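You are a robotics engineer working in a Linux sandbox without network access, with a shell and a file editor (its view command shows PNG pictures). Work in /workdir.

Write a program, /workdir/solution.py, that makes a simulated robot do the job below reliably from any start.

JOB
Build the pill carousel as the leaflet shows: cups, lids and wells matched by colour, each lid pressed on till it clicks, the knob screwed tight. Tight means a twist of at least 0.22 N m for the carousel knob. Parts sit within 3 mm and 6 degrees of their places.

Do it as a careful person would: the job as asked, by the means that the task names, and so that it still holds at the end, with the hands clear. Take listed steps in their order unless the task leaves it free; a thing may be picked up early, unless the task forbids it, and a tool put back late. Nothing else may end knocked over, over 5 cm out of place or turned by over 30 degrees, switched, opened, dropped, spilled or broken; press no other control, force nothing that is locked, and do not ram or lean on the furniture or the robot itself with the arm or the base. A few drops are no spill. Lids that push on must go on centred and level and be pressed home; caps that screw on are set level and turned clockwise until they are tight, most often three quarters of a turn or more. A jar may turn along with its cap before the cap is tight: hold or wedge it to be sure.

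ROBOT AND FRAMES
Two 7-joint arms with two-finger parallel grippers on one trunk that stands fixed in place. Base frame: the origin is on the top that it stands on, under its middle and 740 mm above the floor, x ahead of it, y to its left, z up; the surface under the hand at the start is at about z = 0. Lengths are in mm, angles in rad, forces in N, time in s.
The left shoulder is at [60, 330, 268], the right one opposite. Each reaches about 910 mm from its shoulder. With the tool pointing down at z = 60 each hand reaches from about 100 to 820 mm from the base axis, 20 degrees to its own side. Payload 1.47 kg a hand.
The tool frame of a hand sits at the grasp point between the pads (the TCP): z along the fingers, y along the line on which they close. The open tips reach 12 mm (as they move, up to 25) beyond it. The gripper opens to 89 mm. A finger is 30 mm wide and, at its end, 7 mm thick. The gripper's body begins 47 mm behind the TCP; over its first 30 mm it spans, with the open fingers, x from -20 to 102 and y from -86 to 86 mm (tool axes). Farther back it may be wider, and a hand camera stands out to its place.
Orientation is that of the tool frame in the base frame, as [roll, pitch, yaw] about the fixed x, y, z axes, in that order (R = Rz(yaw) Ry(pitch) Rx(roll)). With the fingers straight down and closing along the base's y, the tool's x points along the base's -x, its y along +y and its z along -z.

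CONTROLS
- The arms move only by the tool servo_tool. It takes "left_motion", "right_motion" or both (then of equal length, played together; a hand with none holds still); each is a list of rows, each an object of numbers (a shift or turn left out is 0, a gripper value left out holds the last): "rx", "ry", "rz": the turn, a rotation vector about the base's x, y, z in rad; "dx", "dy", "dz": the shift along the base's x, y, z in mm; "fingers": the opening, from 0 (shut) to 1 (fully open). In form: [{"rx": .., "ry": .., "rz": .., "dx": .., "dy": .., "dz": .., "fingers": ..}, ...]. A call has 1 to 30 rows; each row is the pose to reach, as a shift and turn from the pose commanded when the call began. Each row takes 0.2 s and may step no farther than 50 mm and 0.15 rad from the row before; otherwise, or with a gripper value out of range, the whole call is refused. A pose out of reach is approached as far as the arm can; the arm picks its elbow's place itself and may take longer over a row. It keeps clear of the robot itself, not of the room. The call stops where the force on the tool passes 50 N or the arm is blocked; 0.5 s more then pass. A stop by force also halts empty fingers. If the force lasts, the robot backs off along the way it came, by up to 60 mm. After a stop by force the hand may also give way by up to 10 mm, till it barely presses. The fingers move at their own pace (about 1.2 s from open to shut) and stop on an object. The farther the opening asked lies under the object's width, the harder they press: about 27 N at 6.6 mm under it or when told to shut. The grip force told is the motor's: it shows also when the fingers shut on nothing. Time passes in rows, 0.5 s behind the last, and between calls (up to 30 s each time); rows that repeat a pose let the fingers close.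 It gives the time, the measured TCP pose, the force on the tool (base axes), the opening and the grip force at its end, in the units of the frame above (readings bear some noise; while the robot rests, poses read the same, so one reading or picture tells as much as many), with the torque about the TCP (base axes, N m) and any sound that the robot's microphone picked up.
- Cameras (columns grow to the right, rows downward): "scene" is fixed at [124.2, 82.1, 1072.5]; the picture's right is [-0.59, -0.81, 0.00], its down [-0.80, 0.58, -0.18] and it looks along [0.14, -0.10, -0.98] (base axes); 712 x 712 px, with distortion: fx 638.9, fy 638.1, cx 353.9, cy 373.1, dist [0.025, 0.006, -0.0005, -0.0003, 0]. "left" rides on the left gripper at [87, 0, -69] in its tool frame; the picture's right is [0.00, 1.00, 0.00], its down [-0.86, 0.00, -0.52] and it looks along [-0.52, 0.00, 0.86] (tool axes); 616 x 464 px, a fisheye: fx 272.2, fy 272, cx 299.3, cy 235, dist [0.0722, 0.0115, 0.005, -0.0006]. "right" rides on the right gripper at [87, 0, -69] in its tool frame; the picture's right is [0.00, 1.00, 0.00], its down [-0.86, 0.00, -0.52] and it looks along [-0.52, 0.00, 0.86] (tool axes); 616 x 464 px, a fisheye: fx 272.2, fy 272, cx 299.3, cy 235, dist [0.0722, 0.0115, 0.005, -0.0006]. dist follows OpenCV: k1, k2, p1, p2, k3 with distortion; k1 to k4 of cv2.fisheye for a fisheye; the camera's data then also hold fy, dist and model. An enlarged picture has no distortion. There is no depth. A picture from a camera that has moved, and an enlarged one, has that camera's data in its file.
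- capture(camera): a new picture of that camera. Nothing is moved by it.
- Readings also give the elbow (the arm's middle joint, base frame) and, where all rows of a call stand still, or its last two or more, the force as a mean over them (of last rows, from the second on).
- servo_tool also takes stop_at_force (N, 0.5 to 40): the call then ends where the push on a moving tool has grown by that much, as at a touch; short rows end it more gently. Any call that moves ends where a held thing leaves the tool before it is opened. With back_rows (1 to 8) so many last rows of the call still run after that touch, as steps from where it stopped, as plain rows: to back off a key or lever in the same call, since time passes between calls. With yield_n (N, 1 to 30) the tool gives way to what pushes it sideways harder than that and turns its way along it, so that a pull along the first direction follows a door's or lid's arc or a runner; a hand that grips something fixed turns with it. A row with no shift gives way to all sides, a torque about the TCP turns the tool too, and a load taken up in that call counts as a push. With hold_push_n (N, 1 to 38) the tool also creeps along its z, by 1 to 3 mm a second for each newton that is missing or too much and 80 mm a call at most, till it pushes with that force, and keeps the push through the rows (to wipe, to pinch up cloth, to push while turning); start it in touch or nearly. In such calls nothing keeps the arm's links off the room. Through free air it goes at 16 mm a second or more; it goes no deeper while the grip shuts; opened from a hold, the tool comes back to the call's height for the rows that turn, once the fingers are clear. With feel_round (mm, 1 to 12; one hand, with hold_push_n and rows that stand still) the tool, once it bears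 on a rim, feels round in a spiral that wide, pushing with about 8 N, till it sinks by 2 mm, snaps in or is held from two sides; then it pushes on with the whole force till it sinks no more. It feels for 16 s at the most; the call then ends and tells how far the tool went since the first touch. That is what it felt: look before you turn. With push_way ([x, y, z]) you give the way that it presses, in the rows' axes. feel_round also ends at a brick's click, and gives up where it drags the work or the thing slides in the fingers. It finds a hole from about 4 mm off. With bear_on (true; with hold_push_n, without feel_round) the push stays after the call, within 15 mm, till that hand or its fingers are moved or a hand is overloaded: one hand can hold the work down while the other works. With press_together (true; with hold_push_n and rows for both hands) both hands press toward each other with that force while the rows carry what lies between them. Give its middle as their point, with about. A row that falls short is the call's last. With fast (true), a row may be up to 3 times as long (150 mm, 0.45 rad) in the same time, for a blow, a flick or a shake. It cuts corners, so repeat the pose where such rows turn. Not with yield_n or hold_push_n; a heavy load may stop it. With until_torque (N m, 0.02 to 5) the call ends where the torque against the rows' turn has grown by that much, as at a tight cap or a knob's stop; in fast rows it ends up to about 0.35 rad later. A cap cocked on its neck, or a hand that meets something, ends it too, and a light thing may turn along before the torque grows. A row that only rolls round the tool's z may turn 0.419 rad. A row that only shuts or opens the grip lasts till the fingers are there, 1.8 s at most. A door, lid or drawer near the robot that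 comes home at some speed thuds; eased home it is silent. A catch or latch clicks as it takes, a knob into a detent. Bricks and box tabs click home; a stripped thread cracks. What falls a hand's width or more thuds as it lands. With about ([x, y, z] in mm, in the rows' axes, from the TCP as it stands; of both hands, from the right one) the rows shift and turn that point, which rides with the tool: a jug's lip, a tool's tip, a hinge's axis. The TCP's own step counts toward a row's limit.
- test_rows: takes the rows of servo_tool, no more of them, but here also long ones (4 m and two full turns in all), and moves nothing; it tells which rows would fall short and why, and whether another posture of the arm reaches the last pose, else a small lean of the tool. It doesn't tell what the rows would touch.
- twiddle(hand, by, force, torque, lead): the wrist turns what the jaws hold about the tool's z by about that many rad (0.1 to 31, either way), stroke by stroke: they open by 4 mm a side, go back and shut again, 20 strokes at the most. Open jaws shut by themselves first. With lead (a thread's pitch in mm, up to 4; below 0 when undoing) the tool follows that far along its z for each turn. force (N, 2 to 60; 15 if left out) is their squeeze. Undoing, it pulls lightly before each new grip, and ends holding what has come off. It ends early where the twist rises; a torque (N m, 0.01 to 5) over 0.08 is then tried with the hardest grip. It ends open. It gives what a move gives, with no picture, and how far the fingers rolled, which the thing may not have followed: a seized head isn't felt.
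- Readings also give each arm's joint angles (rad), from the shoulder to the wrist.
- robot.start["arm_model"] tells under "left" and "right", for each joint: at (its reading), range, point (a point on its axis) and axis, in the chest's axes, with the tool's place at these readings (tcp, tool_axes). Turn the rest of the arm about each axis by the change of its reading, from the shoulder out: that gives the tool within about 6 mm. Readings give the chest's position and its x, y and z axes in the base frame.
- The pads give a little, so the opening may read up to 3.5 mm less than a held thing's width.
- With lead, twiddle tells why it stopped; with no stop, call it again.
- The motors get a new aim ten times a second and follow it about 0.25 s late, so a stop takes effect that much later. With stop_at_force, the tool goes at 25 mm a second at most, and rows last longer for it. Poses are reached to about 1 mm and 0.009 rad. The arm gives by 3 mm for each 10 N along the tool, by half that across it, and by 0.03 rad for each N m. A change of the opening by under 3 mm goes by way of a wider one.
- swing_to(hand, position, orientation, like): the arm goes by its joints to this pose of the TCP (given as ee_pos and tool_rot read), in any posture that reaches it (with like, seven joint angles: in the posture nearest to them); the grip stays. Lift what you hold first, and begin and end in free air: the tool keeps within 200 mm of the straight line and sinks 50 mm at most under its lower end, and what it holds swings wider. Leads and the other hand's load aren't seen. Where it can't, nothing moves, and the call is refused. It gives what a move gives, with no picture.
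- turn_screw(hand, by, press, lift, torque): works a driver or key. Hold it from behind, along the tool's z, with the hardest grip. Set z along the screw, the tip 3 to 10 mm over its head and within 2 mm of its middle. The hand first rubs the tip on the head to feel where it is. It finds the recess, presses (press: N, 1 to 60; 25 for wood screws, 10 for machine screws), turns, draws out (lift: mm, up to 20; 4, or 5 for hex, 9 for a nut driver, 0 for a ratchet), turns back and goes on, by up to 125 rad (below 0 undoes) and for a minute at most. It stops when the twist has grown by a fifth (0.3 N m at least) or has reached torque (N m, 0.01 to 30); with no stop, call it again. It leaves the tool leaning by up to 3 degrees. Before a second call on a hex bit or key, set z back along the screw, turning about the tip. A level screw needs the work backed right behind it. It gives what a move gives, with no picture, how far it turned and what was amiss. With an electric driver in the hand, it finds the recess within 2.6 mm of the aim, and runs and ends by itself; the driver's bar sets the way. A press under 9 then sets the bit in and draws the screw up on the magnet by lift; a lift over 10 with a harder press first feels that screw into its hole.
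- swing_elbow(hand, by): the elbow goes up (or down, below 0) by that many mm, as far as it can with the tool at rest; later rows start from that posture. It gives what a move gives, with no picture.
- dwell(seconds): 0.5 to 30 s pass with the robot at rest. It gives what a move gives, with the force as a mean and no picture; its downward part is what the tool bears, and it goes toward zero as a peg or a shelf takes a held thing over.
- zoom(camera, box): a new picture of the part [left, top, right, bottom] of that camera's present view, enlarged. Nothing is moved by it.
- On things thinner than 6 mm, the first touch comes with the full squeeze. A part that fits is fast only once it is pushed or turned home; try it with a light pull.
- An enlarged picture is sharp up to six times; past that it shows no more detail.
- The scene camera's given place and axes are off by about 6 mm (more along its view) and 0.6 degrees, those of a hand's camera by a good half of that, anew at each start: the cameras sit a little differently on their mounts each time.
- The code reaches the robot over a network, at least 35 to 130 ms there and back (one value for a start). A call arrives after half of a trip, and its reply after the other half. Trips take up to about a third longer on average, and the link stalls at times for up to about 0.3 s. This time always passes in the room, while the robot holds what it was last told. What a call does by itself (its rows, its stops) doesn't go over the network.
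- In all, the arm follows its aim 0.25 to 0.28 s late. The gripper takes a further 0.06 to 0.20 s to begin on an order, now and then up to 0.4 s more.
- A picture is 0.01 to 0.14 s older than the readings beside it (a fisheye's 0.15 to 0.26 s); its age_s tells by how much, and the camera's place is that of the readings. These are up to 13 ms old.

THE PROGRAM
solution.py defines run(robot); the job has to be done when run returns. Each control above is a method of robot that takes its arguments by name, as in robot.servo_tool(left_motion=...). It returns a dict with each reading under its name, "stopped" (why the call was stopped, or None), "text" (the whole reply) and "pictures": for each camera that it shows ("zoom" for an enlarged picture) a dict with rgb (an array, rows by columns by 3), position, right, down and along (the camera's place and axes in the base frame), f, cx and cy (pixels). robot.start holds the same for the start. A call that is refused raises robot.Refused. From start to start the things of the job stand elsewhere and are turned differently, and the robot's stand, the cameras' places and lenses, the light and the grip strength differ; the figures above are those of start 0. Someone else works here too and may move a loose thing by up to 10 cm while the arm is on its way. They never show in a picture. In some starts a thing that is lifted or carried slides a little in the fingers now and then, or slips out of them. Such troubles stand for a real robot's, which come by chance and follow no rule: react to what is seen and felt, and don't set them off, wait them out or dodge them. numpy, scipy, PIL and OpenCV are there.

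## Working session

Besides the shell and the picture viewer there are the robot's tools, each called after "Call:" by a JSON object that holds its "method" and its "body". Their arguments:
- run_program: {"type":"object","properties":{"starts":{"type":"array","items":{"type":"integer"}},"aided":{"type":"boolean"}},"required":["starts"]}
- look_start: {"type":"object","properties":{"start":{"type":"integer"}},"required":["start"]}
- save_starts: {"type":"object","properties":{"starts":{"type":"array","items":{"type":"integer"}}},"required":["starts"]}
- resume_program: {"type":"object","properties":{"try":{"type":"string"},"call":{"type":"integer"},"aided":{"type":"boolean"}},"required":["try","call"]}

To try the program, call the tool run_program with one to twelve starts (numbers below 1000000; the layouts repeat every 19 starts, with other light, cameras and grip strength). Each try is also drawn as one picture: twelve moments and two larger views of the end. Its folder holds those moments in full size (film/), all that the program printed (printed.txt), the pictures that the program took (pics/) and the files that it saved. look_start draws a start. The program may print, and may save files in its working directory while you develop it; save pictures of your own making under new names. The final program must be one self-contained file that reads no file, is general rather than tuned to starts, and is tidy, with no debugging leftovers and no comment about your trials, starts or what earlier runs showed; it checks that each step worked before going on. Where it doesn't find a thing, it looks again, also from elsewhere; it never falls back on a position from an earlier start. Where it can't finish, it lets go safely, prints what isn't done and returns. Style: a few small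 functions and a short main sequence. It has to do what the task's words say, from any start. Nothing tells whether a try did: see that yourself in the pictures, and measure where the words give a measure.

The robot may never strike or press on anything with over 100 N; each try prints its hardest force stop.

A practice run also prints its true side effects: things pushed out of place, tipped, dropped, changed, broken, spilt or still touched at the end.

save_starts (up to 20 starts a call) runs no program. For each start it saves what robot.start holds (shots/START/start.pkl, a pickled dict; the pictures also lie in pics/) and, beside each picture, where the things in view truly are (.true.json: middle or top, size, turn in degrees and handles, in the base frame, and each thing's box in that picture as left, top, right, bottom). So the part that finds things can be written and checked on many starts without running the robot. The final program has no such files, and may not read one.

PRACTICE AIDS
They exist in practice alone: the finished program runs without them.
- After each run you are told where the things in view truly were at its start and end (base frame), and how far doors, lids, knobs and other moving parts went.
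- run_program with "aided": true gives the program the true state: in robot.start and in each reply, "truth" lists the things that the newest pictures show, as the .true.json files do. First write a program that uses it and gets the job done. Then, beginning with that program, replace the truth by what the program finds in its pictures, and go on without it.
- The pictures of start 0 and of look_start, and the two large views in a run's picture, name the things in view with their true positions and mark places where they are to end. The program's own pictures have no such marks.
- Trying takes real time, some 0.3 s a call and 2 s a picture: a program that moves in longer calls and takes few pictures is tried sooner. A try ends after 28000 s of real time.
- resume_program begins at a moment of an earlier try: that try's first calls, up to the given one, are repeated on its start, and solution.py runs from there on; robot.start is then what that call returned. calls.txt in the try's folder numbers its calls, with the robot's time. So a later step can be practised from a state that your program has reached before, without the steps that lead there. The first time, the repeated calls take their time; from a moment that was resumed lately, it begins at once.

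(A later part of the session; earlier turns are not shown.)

Call:
{"method": "run_program", "body": {"starts": [102,121,81,82,84,86,87,89,90,91,92,94]}}

```text
start 102: the program ran to its end; ended at 1228 s after 494 calls; force stops 0; side effects: none; picture: runs/043_start102/film.png
truly, at the start (base frame, mm): carousel base middle [250.0, -20.0, 50.0], turned -90.0 degrees; red pill cup middle [-9.0, 216.0, 21.0], turned 0.0 degrees; orange pill cup middle [301.0, 130.0, 21.0], turned -105.0 degrees; yellow pill cup middle [241.0, 132.0, 21.0], turned -4.0 degrees; green pill cup middle [307.0, 292.0, 21.0], turned 145.0 degrees; blue pill cup middle [238.0, 216.0, 21.0], turned 26.0 degrees; purple pill cup middle [60.0, 107.0, 21.0], turned 150.0 degrees; pink pill cup middle [206.0, 293.0, 21.0], turned -78.0 degrees; grey pill cup middle [168.0, 185.0, 21.0], turned -43.0 degrees; spacer sleeve middle [414.0, -102.0, 26.0], turned -14.0 degrees; carousel cover middle [455.0, 205.0, 13.0], turned -84.0 degrees; red cup lid middle [180.0, -173.0, 7.0], turned -33.0 degrees; orange cup lid middle [205.0, -405.0, 7.0], turned -14.0 degrees; yellow cup lid middle [361.0, -290.0, 7.0], turned -64.0 degrees; green cup lid middle [152.0, -280.0, 7.0], turned -103.0 degrees; blue cup lid middle [134.0, -431.0, 7.0], turned -139.0 degrees
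truly, at the end (base frame, mm): carousel base middle [250.0, -20.0, 50.0], turned -90.0 degrees; red pill cup middle [182.0, -20.0, 35.0], turned 11.0 degrees; orange pill cup middle [202.0, 29.0, 35.0], turned -46.0 degrees; yellow pill cup middle [251.0, 48.0, 35.0], turned 15.0 degrees; green pill cup middle [299.0, 28.0, 35.0], turned 86.0 degrees; blue pill cup middle [319.0, -20.0, 35.0], turned -4.0 degrees; purple pill cup middle [299.0, -68.0, 35.0], turned -130.0 degrees; pink pill cup middle [250.0, -88.0, 35.0], turned -48.0 degrees; grey pill cup middle [202.0, -67.0, 35.0], turned -63.0 degrees; spacer sleeve middle [250.0, -20.0, 40.0], turned -6.0 degrees; carousel cover middle [250.0, -20.0, 78.0], turned 158.0 degrees; red cup lid middle [182.0, -20.0, 53.0], turned -112.0 degrees; orange cup lid middle [202.0, 29.0, 53.0], turned 56.0 degrees; yellow cup lid middle [251.0, 48.0, 53.0], turned -84.0 degrees; green cup lid middle [299.0, 28.0, 53.0], turned -3.0 degrees; blue cup lid middle [319.0, -20.0, 53.0], turned -20.0 degrees


















































































































































































































































































































































































































































































































































































































































































































































































































































































































































































































































































































































































































































































































































































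
















































































































































































































































































































































































































































































































































































































































































































































































































































































































































































































































































































































































END 1227.8 1571.8332924842834 19

start 121: the program ran to its end; ended at 1292 s after 520 calls; force stops 0; side effects: none; picture: runs/043_start121/film.png
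truly, at the start (base frame, mm): carousel base middle [250.0, -20.0, 50.0], turned -90.0 degrees; red pill cup middle [-9.0, 216.0, 21.0], turned 0.0 degrees; orange pill cup middle [301.0, 130.0, 21.0], turned -105.0 degrees; yellow pill cup middle [241.0, 132.0, 21.0], turned -4.0 degrees; green pill cup middle [307.0, 292.0, 21.0], turned 145.0 degrees; blue pill cup middle [238.0, 216.0, 21.0], turned 26.0 degrees; purple pill cup middle [60.0, 107.0, 21.0], turned 150.0 degrees; pink pill cup middle [206.0, 293.0, 21.0], turned -78.0 degrees; grey pill cup middle [168.0, 185.0, 21.0], turned -43.0 degrees; spacer sleeve middle [414.0, -102.0, 26.0], turned -14.0 degrees; carousel cover middle [455.0, 205.0, 13.0], turned -84.0 degrees; red cup lid middle [180.0, -173.0, 7.0], turned -33.0 degrees; orange cup lid middle [205.0, -405.0, 7.0], turned -14.0 degrees; yellow cup lid middle [361.0, -290.0, 7.0], turned -64.0 degrees; green cup lid middle [152.0, -280.0, 7.0], turned -103.0 degrees; blue cup lid middle [134.0, -431.0, 7.0], turned -139.0 degrees
truly, at the end (base frame, mm): carousel base middle [249.0, -21.0, 50.0], turned -91.0 degrees; red pill cup middle [181.0, -19.0, 35.0], turned 10.0 degrees; orange pill cup middle [202.0, 28.0, 35.0], turned -46.0 degrees; yellow pill cup middle [251.0, 47.0, 35.0], turned 16.0 degrees; green pill cup middle [298.0, 27.0, 35.0], turned 85.0 degrees; blue pill cup middle [318.0, -22.0, 35.0], turned 35.0 degrees; purple pill cup middle [297.0, -69.0, 35.0], turned -131.0 degrees; pink pill cup middle [248.0, -89.0, 35.0], turned 112.0 degrees; grey pill cup middle [200.0, -68.0, 35.0], turned -63.0 degrees; spacer sleeve middle [249.0, -22.0, 40.0], turned -5.0 degrees; carousel cover middle [249.0, -21.0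, 78.0], turned 157.0 degrees; red cup lid middle [181.0, -19.0, 53.0], turned 16.0 degrees; orange cup lid middle [202.0, 28.0, 53.0], turned 86.0 degrees; yellow cup lid middle [251.0, 47.0, 53.0], turned -65.0 degrees; green cup lid middle [298.0, 27.0, 53.0], turned 6.0 degrees; blue cup lid middle [318.0, -22.0, 53.0], turned -21.0 degrees





































































































































































































































































































































































































































































































































































































































































































































































































































































































































































































































































































































































































































































































































































































































































































































































































































































































































































































































































































































































































































































































































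





























































































































































































































































































































































































































END 1291.9 1638.1183471679688 19

start 81: the program ran to its end; ended at 993 s after 421 calls; force stops 0; side effects: none; picture: runs/043_start81/film.png
truly, at the start (base frame, mm): carousel base middle [340.0, -83.0, 50.0], turned -89.0 degrees; red pill cup middle [119.0, 150.0, 21.0], turned 36.0 degrees; orange pill cup middle [426.0, 190.0, 21.0], turned 24.0 degrees; yellow pill cup middle [322.0, 101.0, 21.0], turned -137.0 degrees; green pill cup middle [358.0, 219.0, 21.0], turned 173.0 degrees; blue pill cup middle [312.0, 164.0, 21.0], turned -90.0 degrees; purple pill cup middle [154.0, 80.0, 21.0], turned -172.0 degrees; pink pill cup middle [274.0, 238.0, 21.0], turned -119.0 degrees; grey pill cup middle [209.0, 174.0, 21.0], turned -44.0 degrees; spacer sleeve middle [377.0, 115.0, 26.0], turned 80.0 degrees; carousel cover middle [603.0, 153.0, 13.0], turned 42.0 degrees; red cup lid middle [184.0, -138.0, 7.0], turned -79.0 degrees; orange cup lid middle [299.0, -433.0, 7.0], turned 21.0 degrees; yellow cup lid middle [371.0, -320.0, 7.0], turned 42.0 degrees; green cup lid middle [202.0, -236.0, 7.0], turned -102.0 degrees; blue cup lid middle [156.0, -401.0, 7.0], turned -84.0 degrees
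truly, at the end (base frame, mm): carousel base middle [340.0, -83.0, 50.0], turned -88.0 degrees; red pill cup middle [272.0, -86.0, 35.0], turned -4.0 degrees; orange pill cup middle [291.0, -37.0, 35.0], turned 65.0 degrees; yellow pill cup middle [338.0, -15.0, 35.0], turned -27.0 degrees; green pill cup middle [387.0, -34.0, 35.0], turned 124.0 degrees; blue pill cup middle [408.0, -80.0, 35.0], turned -129.0 degrees; purple pill cup middle [390.0, -130.0, 35.0], turned -82.0 degrees; pink pill cup middle [342.0, -152.0, 35.0], turned -119.0 degrees; grey pill cup middle [294.0, -133.0, 35.0], turned -14.0 degrees; spacer sleeve middle [340.0, -83.0, 40.0], turned 71.0 degrees; carousel cover middle [340.0, -83.0, 78.0], turned 160.0 degrees; red cup lid middle [272.0, -86.0, 53.0], turned -89.0 degrees; orange cup lid middle [291.0, -37.0, 53.0], turned 92.0 degrees; yellow cup lid middle [338.0, -15.0, 53.0], turned 53.0 degrees; green cup lid middle [387.0, -34.0, 53.0], turned -80.0 degrees; blue cup lid middle [408.0, -80.0, 53.0], turned 47.0 degrees








































































































































































































































































































































































































































































































































































































































































































































































































































































































































































































































































































































































































































































































































































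



























































































































































































































































































































































































































































































































































































































































































































































































































































































































































































































































































































































































END 993.2 1287.8955721855164 19

start 82: the program ran to its end; ended at 980 s after 411 calls; force stops 0; side effects: none; picture: runs/043_start82/film.png
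truly, at the start (base frame, mm): carousel base middle [376.0, 31.0, 50.0], turned -91.0 degrees; red pill cup middle [239.0, 291.0, 21.0], turned 132.0 degrees; orange pill cup middle [436.0, 234.0, 21.0], turned -132.0 degrees; yellow pill cup middle [366.0, 185.0, 21.0], turned -85.0 degrees; green pill cup middle [426.0, 297.0, 21.0], turned -4.0 degrees; blue pill cup middle [357.0, 270.0, 21.0], turned -73.0 degrees; purple pill cup middle [285.0, 196.0, 21.0], turned -91.0 degrees; pink pill cup middle [268.0, 375.0, 21.0], turned -73.0 degrees; grey pill cup middle [196.0, 163.0, 21.0], turned 105.0 degrees; spacer sleeve middle [212.0, 46.0, 26.0], turned 13.0 degrees; carousel cover middle [623.0, 262.0, 13.0], turned -63.0 degrees; red cup lid middle [353.0, -134.0, 7.0], turned -82.0 degrees; orange cup lid middle [349.0, -287.0, 7.0], turned -103.0 degrees; yellow cup lid middle [489.0, -197.0, 7.0], turned -101.0 degrees; green cup lid middle [154.0, -67.0, 7.0], turned -165.0 degrees; blue cup lid middle [273.0, -331.0, 7.0], turned -71.0 degrees
truly, at the end (base frame, mm): carousel base middle [370.0, 34.0, 50.0], turned -91.0 degrees; red pill cup middle [301.0, 34.0, 35.0], turned 122.0 degrees; orange pill cup middle [321.0, 83.0, 35.0], turned -102.0 degrees; yellow pill cup middle [370.0, 102.0, 35.0], turned -75.0 degrees; green pill cup middle [418.0, 81.0, 35.0], turned -44.0 degrees; blue pill cup middle [438.0, 33.0, 35.0], turned -172.0 degrees; purple pill cup middle [418.0, -15.0, 35.0], turned -38.0 degrees; pink pill cup middle [370.0, -34.0, 35.0], turned -111.0 degrees; grey pill cup middle [321.0, -14.0, 35.0], turned 136.0 degrees; spacer sleeve middle [370.0, 33.0, 40.0], turned 34.0 degrees; carousel cover middle [370.0, 33.0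, 78.0], turned 155.0 degrees; red cup lid middle [301.0, 34.0, 53.0], turned -31.0 degrees; orange cup lid middle [321.0, 83.0, 53.0], turned -62.0 degrees; yellow cup lid middle [370.0, 102.0, 53.0], turned -61.0 degrees; green cup lid middle [418.0, 81.0, 53.0], turned -115.0 degrees; blue cup lid middle [438.0, 33.0, 53.0], turned -101.0 degrees
































































































































































































































































































































































































































































































































































































































































































































































































































































































































































































































































































































































































































































































































































































































































































































































































































































































































































































































































































































































































































































































































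





































































































































































































































































































































































































































END 980.0 1282.12007021904 19

start 84: the program ran to its end; ended at 1057 s after 439 calls; force stops 0; side effects: none; picture: runs/043_start84/film.png
truly, at the start (base frame, mm): carousel base middle [359.0, -112.0, 50.0], turned -79.0 degrees; red pill cup middle [296.0, 187.0, 21.0], turned 130.0 degrees; orange pill cup middle [415.0, 115.0, 21.0], turned -111.0 degrees; yellow pill cup middle [445.0, 58.0, 21.0], turned 91.0 degrees; green pill cup middle [399.0, 177.0, 21.0], turned 40.0 degrees; blue pill cup middle [347.0, 82.0, 21.0], turned -103.0 degrees; purple pill cup middle [173.0, -79.0, 21.0], turned 118.0 degrees; pink pill cup middle [442.0, 238.0, 21.0], turned 156.0 degrees; grey pill cup middle [163.0, 124.0, 21.0], turned 157.0 degrees; spacer sleeve middle [223.0, 225.0, 26.0], turned 69.0 degrees; carousel cover middle [598.0, 147.0, 13.0], turned -12.0 degrees; red cup lid middle [344.0, -295.0, 7.0], turned -91.0 degrees; orange cup lid middle [462.0, -522.0, 7.0], turned -39.0 degrees; yellow cup lid middle [404.0, -406.0, 7.0], turned -101.0 degrees; green cup lid middle [137.0, -219.0, 7.0], turned 144.0 degrees; blue cup lid middle [299.0, -449.0, 7.0], turned -75.0 degrees
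truly, at the end (base frame, mm): carousel base middle [358.0, -113.0, 50.0], turned -79.0 degrees; red pill cup middle [292.0, -126.0, 35.0], turned 61.0 degrees; orange pill cup middle [302.0, -74.0, 35.0], turned -51.0 degrees; yellow pill cup middle [345.0, -45.0, 35.0], turned 121.0 degrees; green pill cup middle [397.0, -56.0, 35.0], turned 10.0 degrees; blue pill cup middle [426.0, -100.0, 35.0], turned -44.0 degrees; purple pill cup middle [415.0, -150.0, 35.0], turned 78.0 degrees; pink pill cup middle [372.0, -179.0, 35.0], turned 5.0 degrees; grey pill cup middle [321.0, -169.0, 35.0], turned 157.0 degrees; spacer sleeve middle [359.0, -113.0, 40.0], turned 72.0 degrees; carousel cover middle [359.0, -113.0, 78.0], turned 169.0 degrees; red cup lid middle [292.0, -126.0, 53.0], turned -12.0 degrees; orange cup lid middle [302.0, -74.0, 53.0], turned 30.0 degrees; yellow cup lid middle [345.0, -45.0, 53.0], turned -71.0 degrees; green cup lid middle [397.0, -56.0, 53.0], turned 64.0 degrees; blue cup lid middle [426.0, -100.0, 53.0], turned 44.0 degrees






































































































































































































































































































































































































































































































































































































































































































































































































































































































































































































































































































































































































































































































































































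




























































































































































































































































































































































































































































































































































































































































































































































































































































































































































































































































































































































































END 1057.1 1362.8256554603577 19

start 86: the program ran to its end; ended at 1144 s after 483 calls; force stops 0; side effects: none; picture: runs/043_start86/film.png
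truly, at the start (base frame, mm): carousel base middle [259.0, -37.0, 50.0], turned -88.0 degrees; red pill cup middle [88.0, 197.0, 21.0], turned -87.0 degrees; orange pill cup middle [385.0, 248.0, 21.0], turned 138.0 degrees; yellow pill cup middle [434.0, 33.0, 21.0], turned -72.0 degrees; green pill cup middle [380.0, 335.0, 21.0], turned -54.0 degrees; blue pill cup middle [380.0, 137.0, 21.0], turned -107.0 degrees; purple pill cup middle [256.0, 151.0, 21.0], turned -9.0 degrees; pink pill cup middle [249.0, 247.0, 21.0], turned 78.0 degrees; grey pill cup middle [317.0, 184.0, 21.0], turned 106.0 degrees; spacer sleeve middle [194.0, 129.0, 26.0], turned -116.0 degrees; carousel cover middle [560.0, 236.0, 13.0], turned -43.0 degrees; red cup lid middle [329.0, -190.0, 7.0], turned -75.0 degrees; orange cup lid middle [318.0, -353.0, 7.0], turned -106.0 degrees; yellow cup lid middle [386.0, -258.0, 7.0], turned 173.0 degrees; green cup lid middle [214.0, -219.0, 7.0], turned -92.0 degrees; blue cup lid middle [175.0, -362.0, 7.0], turned -73.0 degrees
truly, at the end (base frame, mm): carousel base middle [259.0, -39.0, 50.0], turned -89.0 degrees; red pill cup middle [191.0, -40.0, 35.0], turned -97.0 degrees; orange pill cup middle [210.0, 8.0, 35.0], turned -12.0 degrees; yellow pill cup middle [257.0, 29.0, 35.0], turned -52.0 degrees; green pill cup middle [306.0, 10.0, 35.0], turned -105.0 degrees; blue pill cup middle [327.0, -38.0, 35.0], turned -57.0 degrees; purple pill cup middle [308.0, -86.0, 35.0], turned -59.0 degrees; pink pill cup middle [260.0, -108.0, 35.0], turned -8.0 degrees; grey pill cup middle [212.0, -88.0, 35.0], turned 66.0 degrees; spacer sleeve middle [259.0, -39.0, 40.0], turned -136.0 degrees; carousel cover middle [259.0,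 -40.0, 78.0], turned 158.0 degrees; red cup lid middle [191.0, -40.0, 53.0], turned -25.0 degrees; orange cup lid middle [210.0, 8.0, 53.0], turned -66.0 degrees; yellow cup lid middle [257.0, 29.0, 53.0], turned 173.0 degrees; green cup lid middle [306.0, 10.0, 53.0], turned -93.0 degrees; blue cup lid middle [327.0, -38.0, 53.0], turned 17.0 degrees





























































































































































































































































































































































































































































































































































































































































































































































































































































































































































































































































































































































































































































































































































































































































































































































































































































































































































































































































































































































































































































































































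





































































































































































































































































































































































































































END 1143.9 1471.9579255580902 19

start 87: the program ran to its end; ended at 1018 s after 421 calls; force stops 0; side effects: none; picture: runs/043_start87/film.png
truly, at the start (base frame, mm): carousel base middle [351.0, 34.0, 50.0], turned -92.0 degrees; red pill cup middle [237.0, 373.0, 21.0], turned 60.0 degrees; orange pill cup middle [330.0, 321.0, 21.0], turned -114.0 degrees; yellow pill cup middle [202.0, 117.0, 21.0], turned -60.0 degrees; green pill cup middle [384.0, 228.0, 21.0], turned -127.0 degrees; blue pill cup middle [409.0, 290.0, 21.0], turned 76.0 degrees; purple pill cup middle [191.0, 235.0, 21.0], turned 37.0 degrees; pink pill cup middle [393.0, 366.0, 21.0], turned 87.0 degrees; grey pill cup middle [284.0, 197.0, 21.0], turned 134.0 degrees; spacer sleeve middle [519.0, 60.0, 26.0], turned 109.0 degrees; carousel cover middle [560.0, 301.0, 13.0], turned -100.0 degrees; red cup lid middle [352.0, -127.0, 7.0], turned 114.0 degrees; orange cup lid middle [336.0, -306.0, 7.0], turned -99.0 degrees; yellow cup lid middle [519.0, -173.0, 7.0], turned 89.0 degrees; green cup lid middle [192.0, -18.0, 7.0], turned -117.0 degrees; blue cup lid middle [256.0, -268.0, 7.0], turned -124.0 degrees
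truly, at the end (base frame, mm): carousel base middle [351.0, 34.0, 50.0], turned -92.0 degrees; red pill cup middle [283.0, 37.0, 35.0], turned -71.0 degrees; orange pill cup middle [305.0, 85.0, 35.0], turned -93.0 degrees; yellow pill cup middle [354.0, 102.0, 35.0], turned -29.0 degrees; green pill cup middle [401.0, 81.0, 35.0], turned -176.0 degrees; blue pill cup middle [419.0, 32.0, 35.0], turned 148.0 degrees; purple pill cup middle [398.0, -15.0, 35.0], turned 95.0 degrees; pink pill cup middle [348.0, -33.0, 35.0], turned 47.0 degrees; grey pill cup middle [302.0, -12.0, 35.0], turned 94.0 degrees; spacer sleeve middle [351.0, 35.0, 40.0], turned 100.0 degrees; carousel cover middle [351.0, 34.0, 78.0], turned 155.0 degrees; red cup lid middle [283.0, 37.0, 53.0], turned 157.0 degrees; orange cup lid middle [305.0, 85.0, 53.0], turned -58.0 degrees; yellow cup lid middle [354.0, 102.0, 53.0], turned 130.0 degrees; green cup lid middle [401.0, 81.0, 53.0], turned -87.0 degrees; blue cup lid middle [419.0, 32.0, 53.0], turned -153.0 degrees



















































































































































































































































































































































































































































































































































































































































































































































































































































































































































































































































































































































































































































































































































































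















































































































































































































































































































































































































































































































































































































































































































































































































































































































































































































































































































































































END 1018.4 1309.4335465431213 19

start 89: the program ran to its end; ended at 1133 s after 438 calls; force stops 0; side effects: none; picture: runs/043_start89/film.png
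truly, at the start (base frame, mm): carousel base middle [342.0, -78.0, 50.0], turned -93.0 degrees; red pill cup middle [271.0, 280.0, 21.0], turned 58.0 degrees; orange pill cup middle [428.0, 237.0, 21.0], turned 86.0 degrees; yellow pill cup middle [301.0, 113.0, 21.0], turned -98.0 degrees; green pill cup middle [537.0, 265.0, 21.0], turned -48.0 degrees; blue pill cup middle [396.0, 162.0, 21.0], turned 3.0 degrees; purple pill cup middle [215.0, 93.0, 21.0], turned 136.0 degrees; pink pill cup middle [369.0, 273.0, 21.0], turned -166.0 degrees; grey pill cup middle [272.0, 213.0, 21.0], turned -140.0 degrees; spacer sleeve middle [456.0, 146.0, 26.0], turned -165.0 degrees; carousel cover middle [625.0, 129.0, 13.0], turned -92.0 degrees; red cup lid middle [382.0, -231.0, 7.0], turned -84.0 degrees; orange cup lid middle [388.0, -479.0, 7.0], turned 4.0 degrees; yellow cup lid middle [469.0, -269.0, 7.0], turned -133.0 degrees; green cup lid middle [201.0, -229.0, 7.0], turned -93.0 degrees; blue cup lid middle [360.0, -396.0, 7.0], turned 80.0 degrees
truly, at the end (base frame, mm): carousel base middle [342.0, -78.0, 50.0], turned -94.0 degrees; red pill cup middle [275.0, -73.0, 35.0], turned -12.0 degrees; orange pill cup middle [297.0, -27.0, 35.0], turned 116.0 degrees; yellow pill cup middle [347.0, -10.0, 35.0], turned -89.0 degrees; green pill cup middle [393.0, -33.0, 35.0], turned -69.0 degrees; blue pill cup middle [410.0, -82.0, 35.0], turned -11.0 degrees; purple pill cup middle [387.0, -129.0, 35.0], turned -144.0 degrees; pink pill cup middle [338.0, -146.0, 35.0], turned 173.0 degrees; grey pill cup middle [291.0, -123.0, 35.0], turned 179.0 degrees; spacer sleeve middle [342.0, -78.0, 40.0], turned -175.0 degrees; carousel cover middle [342.0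, -78.0, 78.0], turned 155.0 degrees; red cup lid middle [275.0, -73.0, 53.0], turned -25.0 degrees; orange cup lid middle [297.0, -27.0, 53.0], turned 124.0 degrees; yellow cup lid middle [347.0, -10.0, 53.0], turned -164.0 degrees; green cup lid middle [393.0, -33.0, 53.0], turned -14.0 degrees; blue cup lid middle [410.0, -82.0, 53.0], turned -160.0 degrees





















































































































































































































































































































































































































































































































































































































































































































































































































































































































































































































































































































































































































































































































































































































































































































































































































































































































































































































































































































































































































































































































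













































































































































































































































































































































































































































END 1133.0 1762.1678292751312 19

start 90: the program ran to its end; ended at 1031 s after 439 calls; force stops 0; side effects: none; picture: runs/043_start90/film.png
truly, at the start (base frame, mm): carousel base middle [274.0, 21.0, 50.0], turned -95.0 degrees; red pill cup middle [263.0, 407.0, 21.0], turned 93.0 degrees; orange pill cup middle [461.0, 232.0, 21.0], turned -92.0 degrees; yellow pill cup middle [433.0, 167.0, 21.0], turned -53.0 degrees; green pill cup middle [474.0, 314.0, 21.0], turned 105.0 degrees; blue pill cup middle [343.0, 199.0, 21.0], turned -63.0 degrees; purple pill cup middle [180.0, 187.0, 21.0], turned 90.0 degrees; pink pill cup middle [333.0, 286.0, 21.0], turned 62.0 degrees; grey pill cup middle [248.0, 181.0, 21.0], turned 148.0 degrees; spacer sleeve middle [396.0, 361.0, 26.0], turned 20.0 degrees; carousel cover middle [627.0, 234.0, 13.0], turned -77.0 degrees; red cup lid middle [381.0, -133.0, 7.0], turned -76.0 degrees; orange cup lid middle [314.0, -323.0, 7.0], turned 118.0 degrees; yellow cup lid middle [459.0, -220.0, 7.0], turned -148.0 degrees; green cup lid middle [254.0, -148.0, 7.0], turned -99.0 degrees; blue cup lid middle [221.0, -271.0, 7.0], turned -79.0 degrees
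truly, at the end (base frame, mm): carousel base middle [273.0, 22.0, 50.0], turned -94.0 degrees; red pill cup middle [206.0, 27.0, 35.0], turned -45.0 degrees; orange pill cup middle [229.0, 73.0, 35.0], turned -121.0 degrees; yellow pill cup middle [278.0, 90.0, 35.0], turned -63.0 degrees; green pill cup middle [324.0, 66.0, 35.0], turned 76.0 degrees; blue pill cup middle [341.0, 17.0, 35.0], turned -112.0 degrees; purple pill cup middle [317.0, -29.0, 35.0], turned 160.0 degrees; pink pill cup middle [268.0, -46.0, 35.0], turned 44.0 degrees; grey pill cup middle [222.0, -22.0, 35.0], turned 118.0 degrees; spacer sleeve middle [273.0, 22.0, 40.0], turned -39.0 degrees; carousel cover middle [273.0, 22.0, 78.0], turned 154.0 degrees; red cup lid middle [206.0, 27.0, 53.0], turned -45.0 degrees; orange cup lid middle [229.0, 73.0, 53.0], turned 118.0 degrees; yellow cup lid middle [278.0, 90.0, 53.0], turned -32.0 degrees; green cup lid middle [324.0, 66.0, 53.0], turned -58.0 degrees; blue cup lid middle [341.0, 17.0, 53.0], turned -69.0 degrees




















































































































































































































































































































































































































































































































































































































































































































































































































































































































































































































































































































































































































































































































































































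














































































































































































































































































































































































































































































































































































































































































































































































































































































































































































































































































































































































END 1030.5 1359.4624636173248 19

start 91: the program ran to its end; ended at 1028 s after 433 calls; force stops 0; side effects: none; picture: runs/043_start91/film.png
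truly, at the start (base frame, mm): carousel base middle [338.0, 27.0, 50.0], turned -90.0 degrees; red pill cup middle [185.0, 303.0, 21.0], turned -67.0 degrees; orange pill cup middle [403.0, 239.0, 21.0], turned 98.0 degrees; yellow pill cup middle [279.0, 171.0, 21.0], turned -108.0 degrees; green pill cup middle [353.0, 320.0, 21.0], turned -86.0 degrees; blue pill cup middle [347.0, 196.0, 21.0], turned -81.0 degrees; purple pill cup middle [145.0, 95.0, 21.0], turned -72.0 degrees; pink pill cup middle [366.0, 398.0, 21.0], turned -118.0 degrees; grey pill cup middle [157.0, 208.0, 21.0], turned -21.0 degrees; spacer sleeve middle [478.0, 82.0, 26.0], turned -119.0 degrees; carousel cover middle [612.0, 299.0, 13.0], turned -169.0 degrees; red cup lid middle [366.0, -144.0, 7.0], turned -100.0 degrees; orange cup lid middle [225.0, -226.0, 7.0], turned -87.0 degrees; yellow cup lid middle [468.0, -219.0, 7.0], turned -52.0 degrees; green cup lid middle [149.0, -95.0, 7.0], turned -172.0 degrees; blue cup lid middle [271.0, -371.0, 7.0], turned 169.0 degrees
truly, at the end (base frame, mm): carousel base middle [339.0, 25.0, 50.0], turned -90.0 degrees; red pill cup middle [271.0, 25.0, 35.0], turned -166.0 degrees; orange pill cup middle [291.0, 73.0, 35.0], turned 137.0 degrees; yellow pill cup middle [339.0, 93.0, 35.0], turned -89.0 degrees; green pill cup middle [386.0, 73.0, 35.0], turned -104.0 degrees; blue pill cup middle [407.0, 26.0, 35.0], turned -130.0 degrees; purple pill cup middle [387.0, -22.0, 35.0], turned 19.0 degrees; pink pill cup middle [339.0, -42.0, 35.0], turned -158.0 degrees; grey pill cup middle [291.0, -22.0, 35.0], turned -30.0 degrees; spacer sleeve middle [339.0, 25.0, 40.0], turned -110.0 degrees; carousel cover middle [339.0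, 26.0, 78.0], turned 158.0 degrees; red cup lid middle [271.0, 25.0, 53.0], turned -119.0 degrees; orange cup lid middle [291.0, 73.0, 53.0], turned 14.0 degrees; yellow cup lid middle [339.0, 93.0, 53.0], turned -1.0 degrees; green cup lid middle [386.0, 73.0, 53.0], turned -132.0 degrees; blue cup lid middle [407.0, 26.0, 53.0], turned -100.0 degrees




























































































































































































































































































































































































































































































































































































































































































































































































































































































































































































































































































































































































































































































































































































































































































































































































































































































































































































































































































































































































































































































































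






































































































































































































































































































































































































































END 1028.0 1311.6155581474304 19

start 92: the program ran to its end; ended at 1186 s after 484 calls; force stops 0; side effects: none; picture: runs/043_start92/film.png
truly, at the start (base frame, mm): carousel base middle [293.0, -30.0, 50.0], turned -90.0 degrees; red pill cup middle [166.0, 315.0, 21.0], turned -54.0 degrees; orange pill cup middle [331.0, 137.0, 21.0], turned 139.0 degrees; yellow pill cup middle [273.0, 124.0, 21.0], turned -84.0 degrees; green pill cup middle [442.0, 270.0, 21.0], turned -113.0 degrees; blue pill cup middle [321.0, 232.0, 21.0], turned -106.0 degrees; purple pill cup middle [179.0, 136.0, 21.0], turned 150.0 degrees; pink pill cup middle [262.0, 305.0, 21.0], turned 76.0 degrees; grey pill cup middle [166.0, 251.0, 21.0], turned 95.0 degrees; spacer sleeve middle [459.0, 104.0, 26.0], turned -176.0 degrees; carousel cover middle [595.0, 262.0, 13.0], turned -9.0 degrees; red cup lid middle [220.0, -199.0, 7.0], turned -19.0 degrees; orange cup lid middle [295.0, -317.0, 7.0], turned -93.0 degrees; yellow cup lid middle [362.0, -300.0, 7.0], turned -57.0 degrees; green cup lid middle [123.0, -198.0, 7.0], turned 152.0 degrees; blue cup lid middle [174.0, -434.0, 7.0], turned 8.0 degrees
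truly, at the end (base frame, mm): carousel base middle [294.0, -32.0, 50.0], turned -91.0 degrees; red pill cup middle [227.0, -31.0, 35.0], turned -157.0 degrees; orange pill cup middle [247.0, 17.0, 35.0], turned -162.0 degrees; yellow pill cup middle [295.0, 37.0, 35.0], turned -85.0 degrees; green pill cup middle [343.0, 16.0, 35.0], turned -174.0 degrees; blue pill cup middle [362.0, -33.0, 35.0], turned 178.0 degrees; purple pill cup middle [342.0, -80.0, 35.0], turned 99.0 degrees; pink pill cup middle [293.0, -100.0, 35.0], turned 116.0 degrees; grey pill cup middle [246.0, -79.0, 35.0], turned 55.0 degrees; spacer sleeve middle [294.0, -32.0, 40.0], turned -175.0 degrees; carousel cover middle [294.0, -32.0, 78.0], turned 156.0 degrees; red cup lid middle [227.0, -31.0, 53.0], turned -30.0 degrees; orange cup lid middle [247.0, 17.0, 53.0], turned -23.0 degrees; yellow cup lid middle [295.0, 37.0, 53.0], turned -62.0 degrees; green cup lid middle [343.0, 16.0, 53.0], turned -159.0 degrees; blue cup lid middle [362.0, -33.0, 53.0], turned 127.0 degrees









































































































































































































































































































































































































































































































































































































































































































































































































































































































































































































































































































































































































































































































































































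

























































































































































































































































































































































































































































































































































































































































































































































































































































































































































































































































































































































































END 1185.7 1482.3840236663818 19

start 94: the program ran to its end; ended at 1177 s after 499 calls; force stops 0; side effects: none; picture: runs/043_start94/film.png
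truly, at the start (base frame, mm): carousel base middle [327.0, -72.0, 50.0], turned -88.0 degrees; red pill cup middle [288.0, 206.0, 21.0], turned -150.0 degrees; orange pill cup middle [462.0, 167.0, 21.0], turned -81.0 degrees; yellow pill cup middle [442.0, 84.0, 21.0], turned 104.0 degrees; green pill cup middle [459.0, 271.0, 21.0], turned -96.0 degrees; blue pill cup middle [364.0, 130.0, 21.0], turned -121.0 degrees; purple pill cup middle [231.0, 84.0, 21.0], turned 118.0 degrees; pink pill cup middle [385.0, 212.0, 21.0], turned -140.0 degrees; grey pill cup middle [218.0, 201.0, 21.0], turned -114.0 degrees; spacer sleeve middle [309.0, 278.0, 26.0], turned -51.0 degrees; carousel cover middle [635.0, 169.0, 13.0], turned 39.0 degrees; red cup lid middle [332.0, -235.0, 7.0], turned -85.0 degrees; orange cup lid middle [313.0, -401.0, 7.0], turned 117.0 degrees; yellow cup lid middle [407.0, -311.0, 7.0], turned -98.0 degrees; green cup lid middle [237.0, -260.0, 7.0], turned -141.0 degrees; blue cup lid middle [144.0, -432.0, 7.0], turned -32.0 degrees
truly, at the end (base frame, mm): carousel base middle [325.0, -72.0, 50.0], turned -88.0 degrees; red pill cup middle [257.0, -74.0, 35.0], turned 137.0 degrees; orange pill cup middle [276.0, -25.0, 35.0], turned -42.0 degrees; yellow pill cup middle [323.0, -4.0, 35.0], turned -5.0 degrees; green pill cup middle [371.0, -23.0, 35.0], turned -156.0 degrees; blue pill cup middle [393.0, -69.0, 35.0], turned -171.0 degrees; purple pill cup middle [375.0, -119.0, 35.0], turned -162.0 degrees; pink pill cup middle [327.0, -140.0, 35.0], turned -140.0 degrees; grey pill cup middle [278.0, -121.0, 35.0], turned 166.0 degrees; spacer sleeve middle [325.0, -73.0, 40.0], turned -101.0 degrees; carousel cover middle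 [325.0, -72.0, 78.0], turned 157.0 degrees; red cup lid middle [257.0, -74.0, 53.0], turned -25.0 degrees; orange cup lid middle [276.0, -25.0, 53.0], turned 167.0 degrees; yellow cup lid middle [323.0, -4.0, 53.0], turned -138.0 degrees; green cup lid middle [371.0, -23.0, 53.0], turned -122.0 degrees; blue cup lid middle [393.0, -69.0, 53.0], turned 98.0 degrees
















































































































































































































































































































































































































































































































































































































































































































































































































































































































































































































































































































































































































































































































































































































































































































































































































































































































































































































































































































































































































































































































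



















































































































































































































































































































































































































































END 1176.8 1505.311765909195 19
```

```bash
cd /workdir && ls && cat final.sh build.sh summ.sh && sh summ.sh 043 | head -150
```

```text
armfit.py
brief.sh
build.sh
cal.pkl
chk.py
e1.py
e2.py
e3.py
e4.py
ed.py
exp.py
exp_acc.py
exp_body.py
exp_data.py
exp_drop.py
exp_flip.py
exp_self.py
exp_swing.py
final.sh
fit0.py
geo.py
kin.py
lib.py
mkexp.sh
mont.py
off.py
old
pics
proj.py
runs
self_q.pkl
shots
solution.py
src
start0
summ.sh
t1.py
t10.py
t11.py
t12.py
t13.py
t14.py
t15.py
t16.py
t17.py
t18.py
t19.py
t2.py
t20.py
t21.py
t22.py
t23.py
t24.py
t25.py
t26.py
t27.py
t28.py
t29.py
t3.py
t30.py
t31.py
t32.py
t33.py
t34.py
t35.py
t36.py
t37.py
t38.py
t39.py
t4.py
t40.py
t41.py
t42.py
t43.py
t44.py
t45.py
t46.py
t47.py
t48.py
t49.py
t5.py
t50.py
t51.py
t6.py
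t7.py
t8.py
t9.py
t_cal.py
t_det.py
t_det2.py
t_grip.py
t_plan.py
t_room.py
t_wood.py
v
cat src/[a-y]_*.py | grep -v '#DBG$' | python -c "
import sys; print(sys.stdin.read().rstrip())" > solution.py
python -c "import ast;ast.parse(open('solution.py').read());print('ok')"; wc solution.py
cat /workdir/src/[a-z]_*.py > /workdir/solution.py
# usage: summ.sh RUNPREFIX
for d in $(ls -d runs/$1_start* | sort -V); do echo "== $d $(tail -1 $d/printed.txt)"; grep -E "AGAIN|TROUBLE|heard|search|rolled [0-9]|left the|Traceback|Error|holding|NONE" $d/printed.txt | cut -c1-170 | uniq -c | head -${2:-24}; done
== runs/043_start81 END 993.2 1287.8955721855164 19
      1   holding 6 -0.649 [ 0.42 -1.89  2.06] [-2.9 -1.  12.2]
      1   rolled 38.101 True True [339.9 -83.7 122.2]
== runs/043_start82 END 980.0 1282.12007021904 19
      1   holding 12 -0.6560000000000001 [ 2.2  -1.97  1.96] [-5.9 -3.2 15.8]
      1   rolled 37.804 True True [370.   33.6 123.7]
== runs/043_start84 END 1057.1 1362.8256554603577 19
      1 AGAIN the grey lid has slid in the fingers
      1   holding 23 -0.6469999999999999 [ 6.32  2.24 -0.74] [ 3.   4.4 14.5]
      1   rolled 37.245 True True [ 358.5 -113.1  124.7]
== runs/043_start86 END 1143.9 1471.9579255580902 19
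      1    > 584.8 servo_tool heard: thud
      1    > 584.8 servo_tool stopped in row 8 (right hand): the held thing left the tool; the commanded pose is now the measured one
      1 AGAIN the pink lid is not in the fingers
      1   holding 30 -0.6510000000000001 [1.86 0.68 2.06] [-3.   5.1 16.8]
      1   rolled 37.053 True True [258.8 -39.6 123.1]
== runs/043_start87 END 1018.4 1309.4335465431213 19
      1   holding 12 -0.653 [ 1.1  -2.72  1.96] [-3.6 -3.  15.2]
      1   rolled 37.926 True True [350.7  34.6 124.8]
== runs/043_start89 END 1133.0 1762.1678292751312 19
      1 AGAIN the blue cup is not where it was
      1   holding 24 -0.6529999999999999 [1.53 2.54 2.16] [-2.7  4.5 15.7]
      1   rolled 37.838 True True [342.3 -78.2 125.7]
== runs/043_start90 END 1030.5 1359.4624636173248 19
      1 AGAIN the orange cup is not where it was
      1   holding 6 -0.646 [ 3.8  -5.34 -0.04] [-0.4 -7.9 14.9]
      1   rolled 39.461999999999996 True True [273.   22.3 124. ]
== runs/043_start91 END 1028.0 1311.6155581474304 19
      1   holding 6 -0.6549999999999999 [ 0.6  -2.71  2.16] [-5.  -2.  15.3]
      1   rolled 38.101 True True [339.5  25.4 125.7]
== runs/043_start92 END 1185.7 1482.3840236663818 19
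      1 AGAIN the pink cup has slid in the fingers
      1   holding 16 -0.6509999999999999 [1.19 1.96 2.16] [-2.9  3.2 16.9]
      1   rolled 37.838 True True [294.1 -31.9 123.2]
== runs/043_start94 END 1176.8 1505.311765909195 19
      1    > 138.9 swing_to heard: thud
      1 AGAIN the yellow cup is not in the fingers
      1    > 141.0 swing_to stopped (left hand): the held thing left the tool; the commanded pose is now the measured one
      1 AGAIN the white cover does not sit right
      1   holding 8 -0.648 [ 1.51 -2.56  2.16] [-3.4 -1.7 15.3]
      1   rolled 37.001 True True [324.8 -72.  121.2]
== runs/043_start102 END 1227.8 1571.8332924842834 19
      1   holding 14 -0.6540000000000001 [1.75 2.66 1.86] [-3.1  0.1 18.3]
      1   rolled 37.245 True True [250.2 -20.3 124. ]
== runs/043_start121 END 1291.9 1638.1183471679688 19
      1 AGAIN the pink cup has slid in the fingers
      1   holding 14 -0.6480000000000001 [2.02 3.21 1.06] [-2.7  4.8 12.6]
      1   rolled 37.227 True True [249.6 -21.1 124.3]
```

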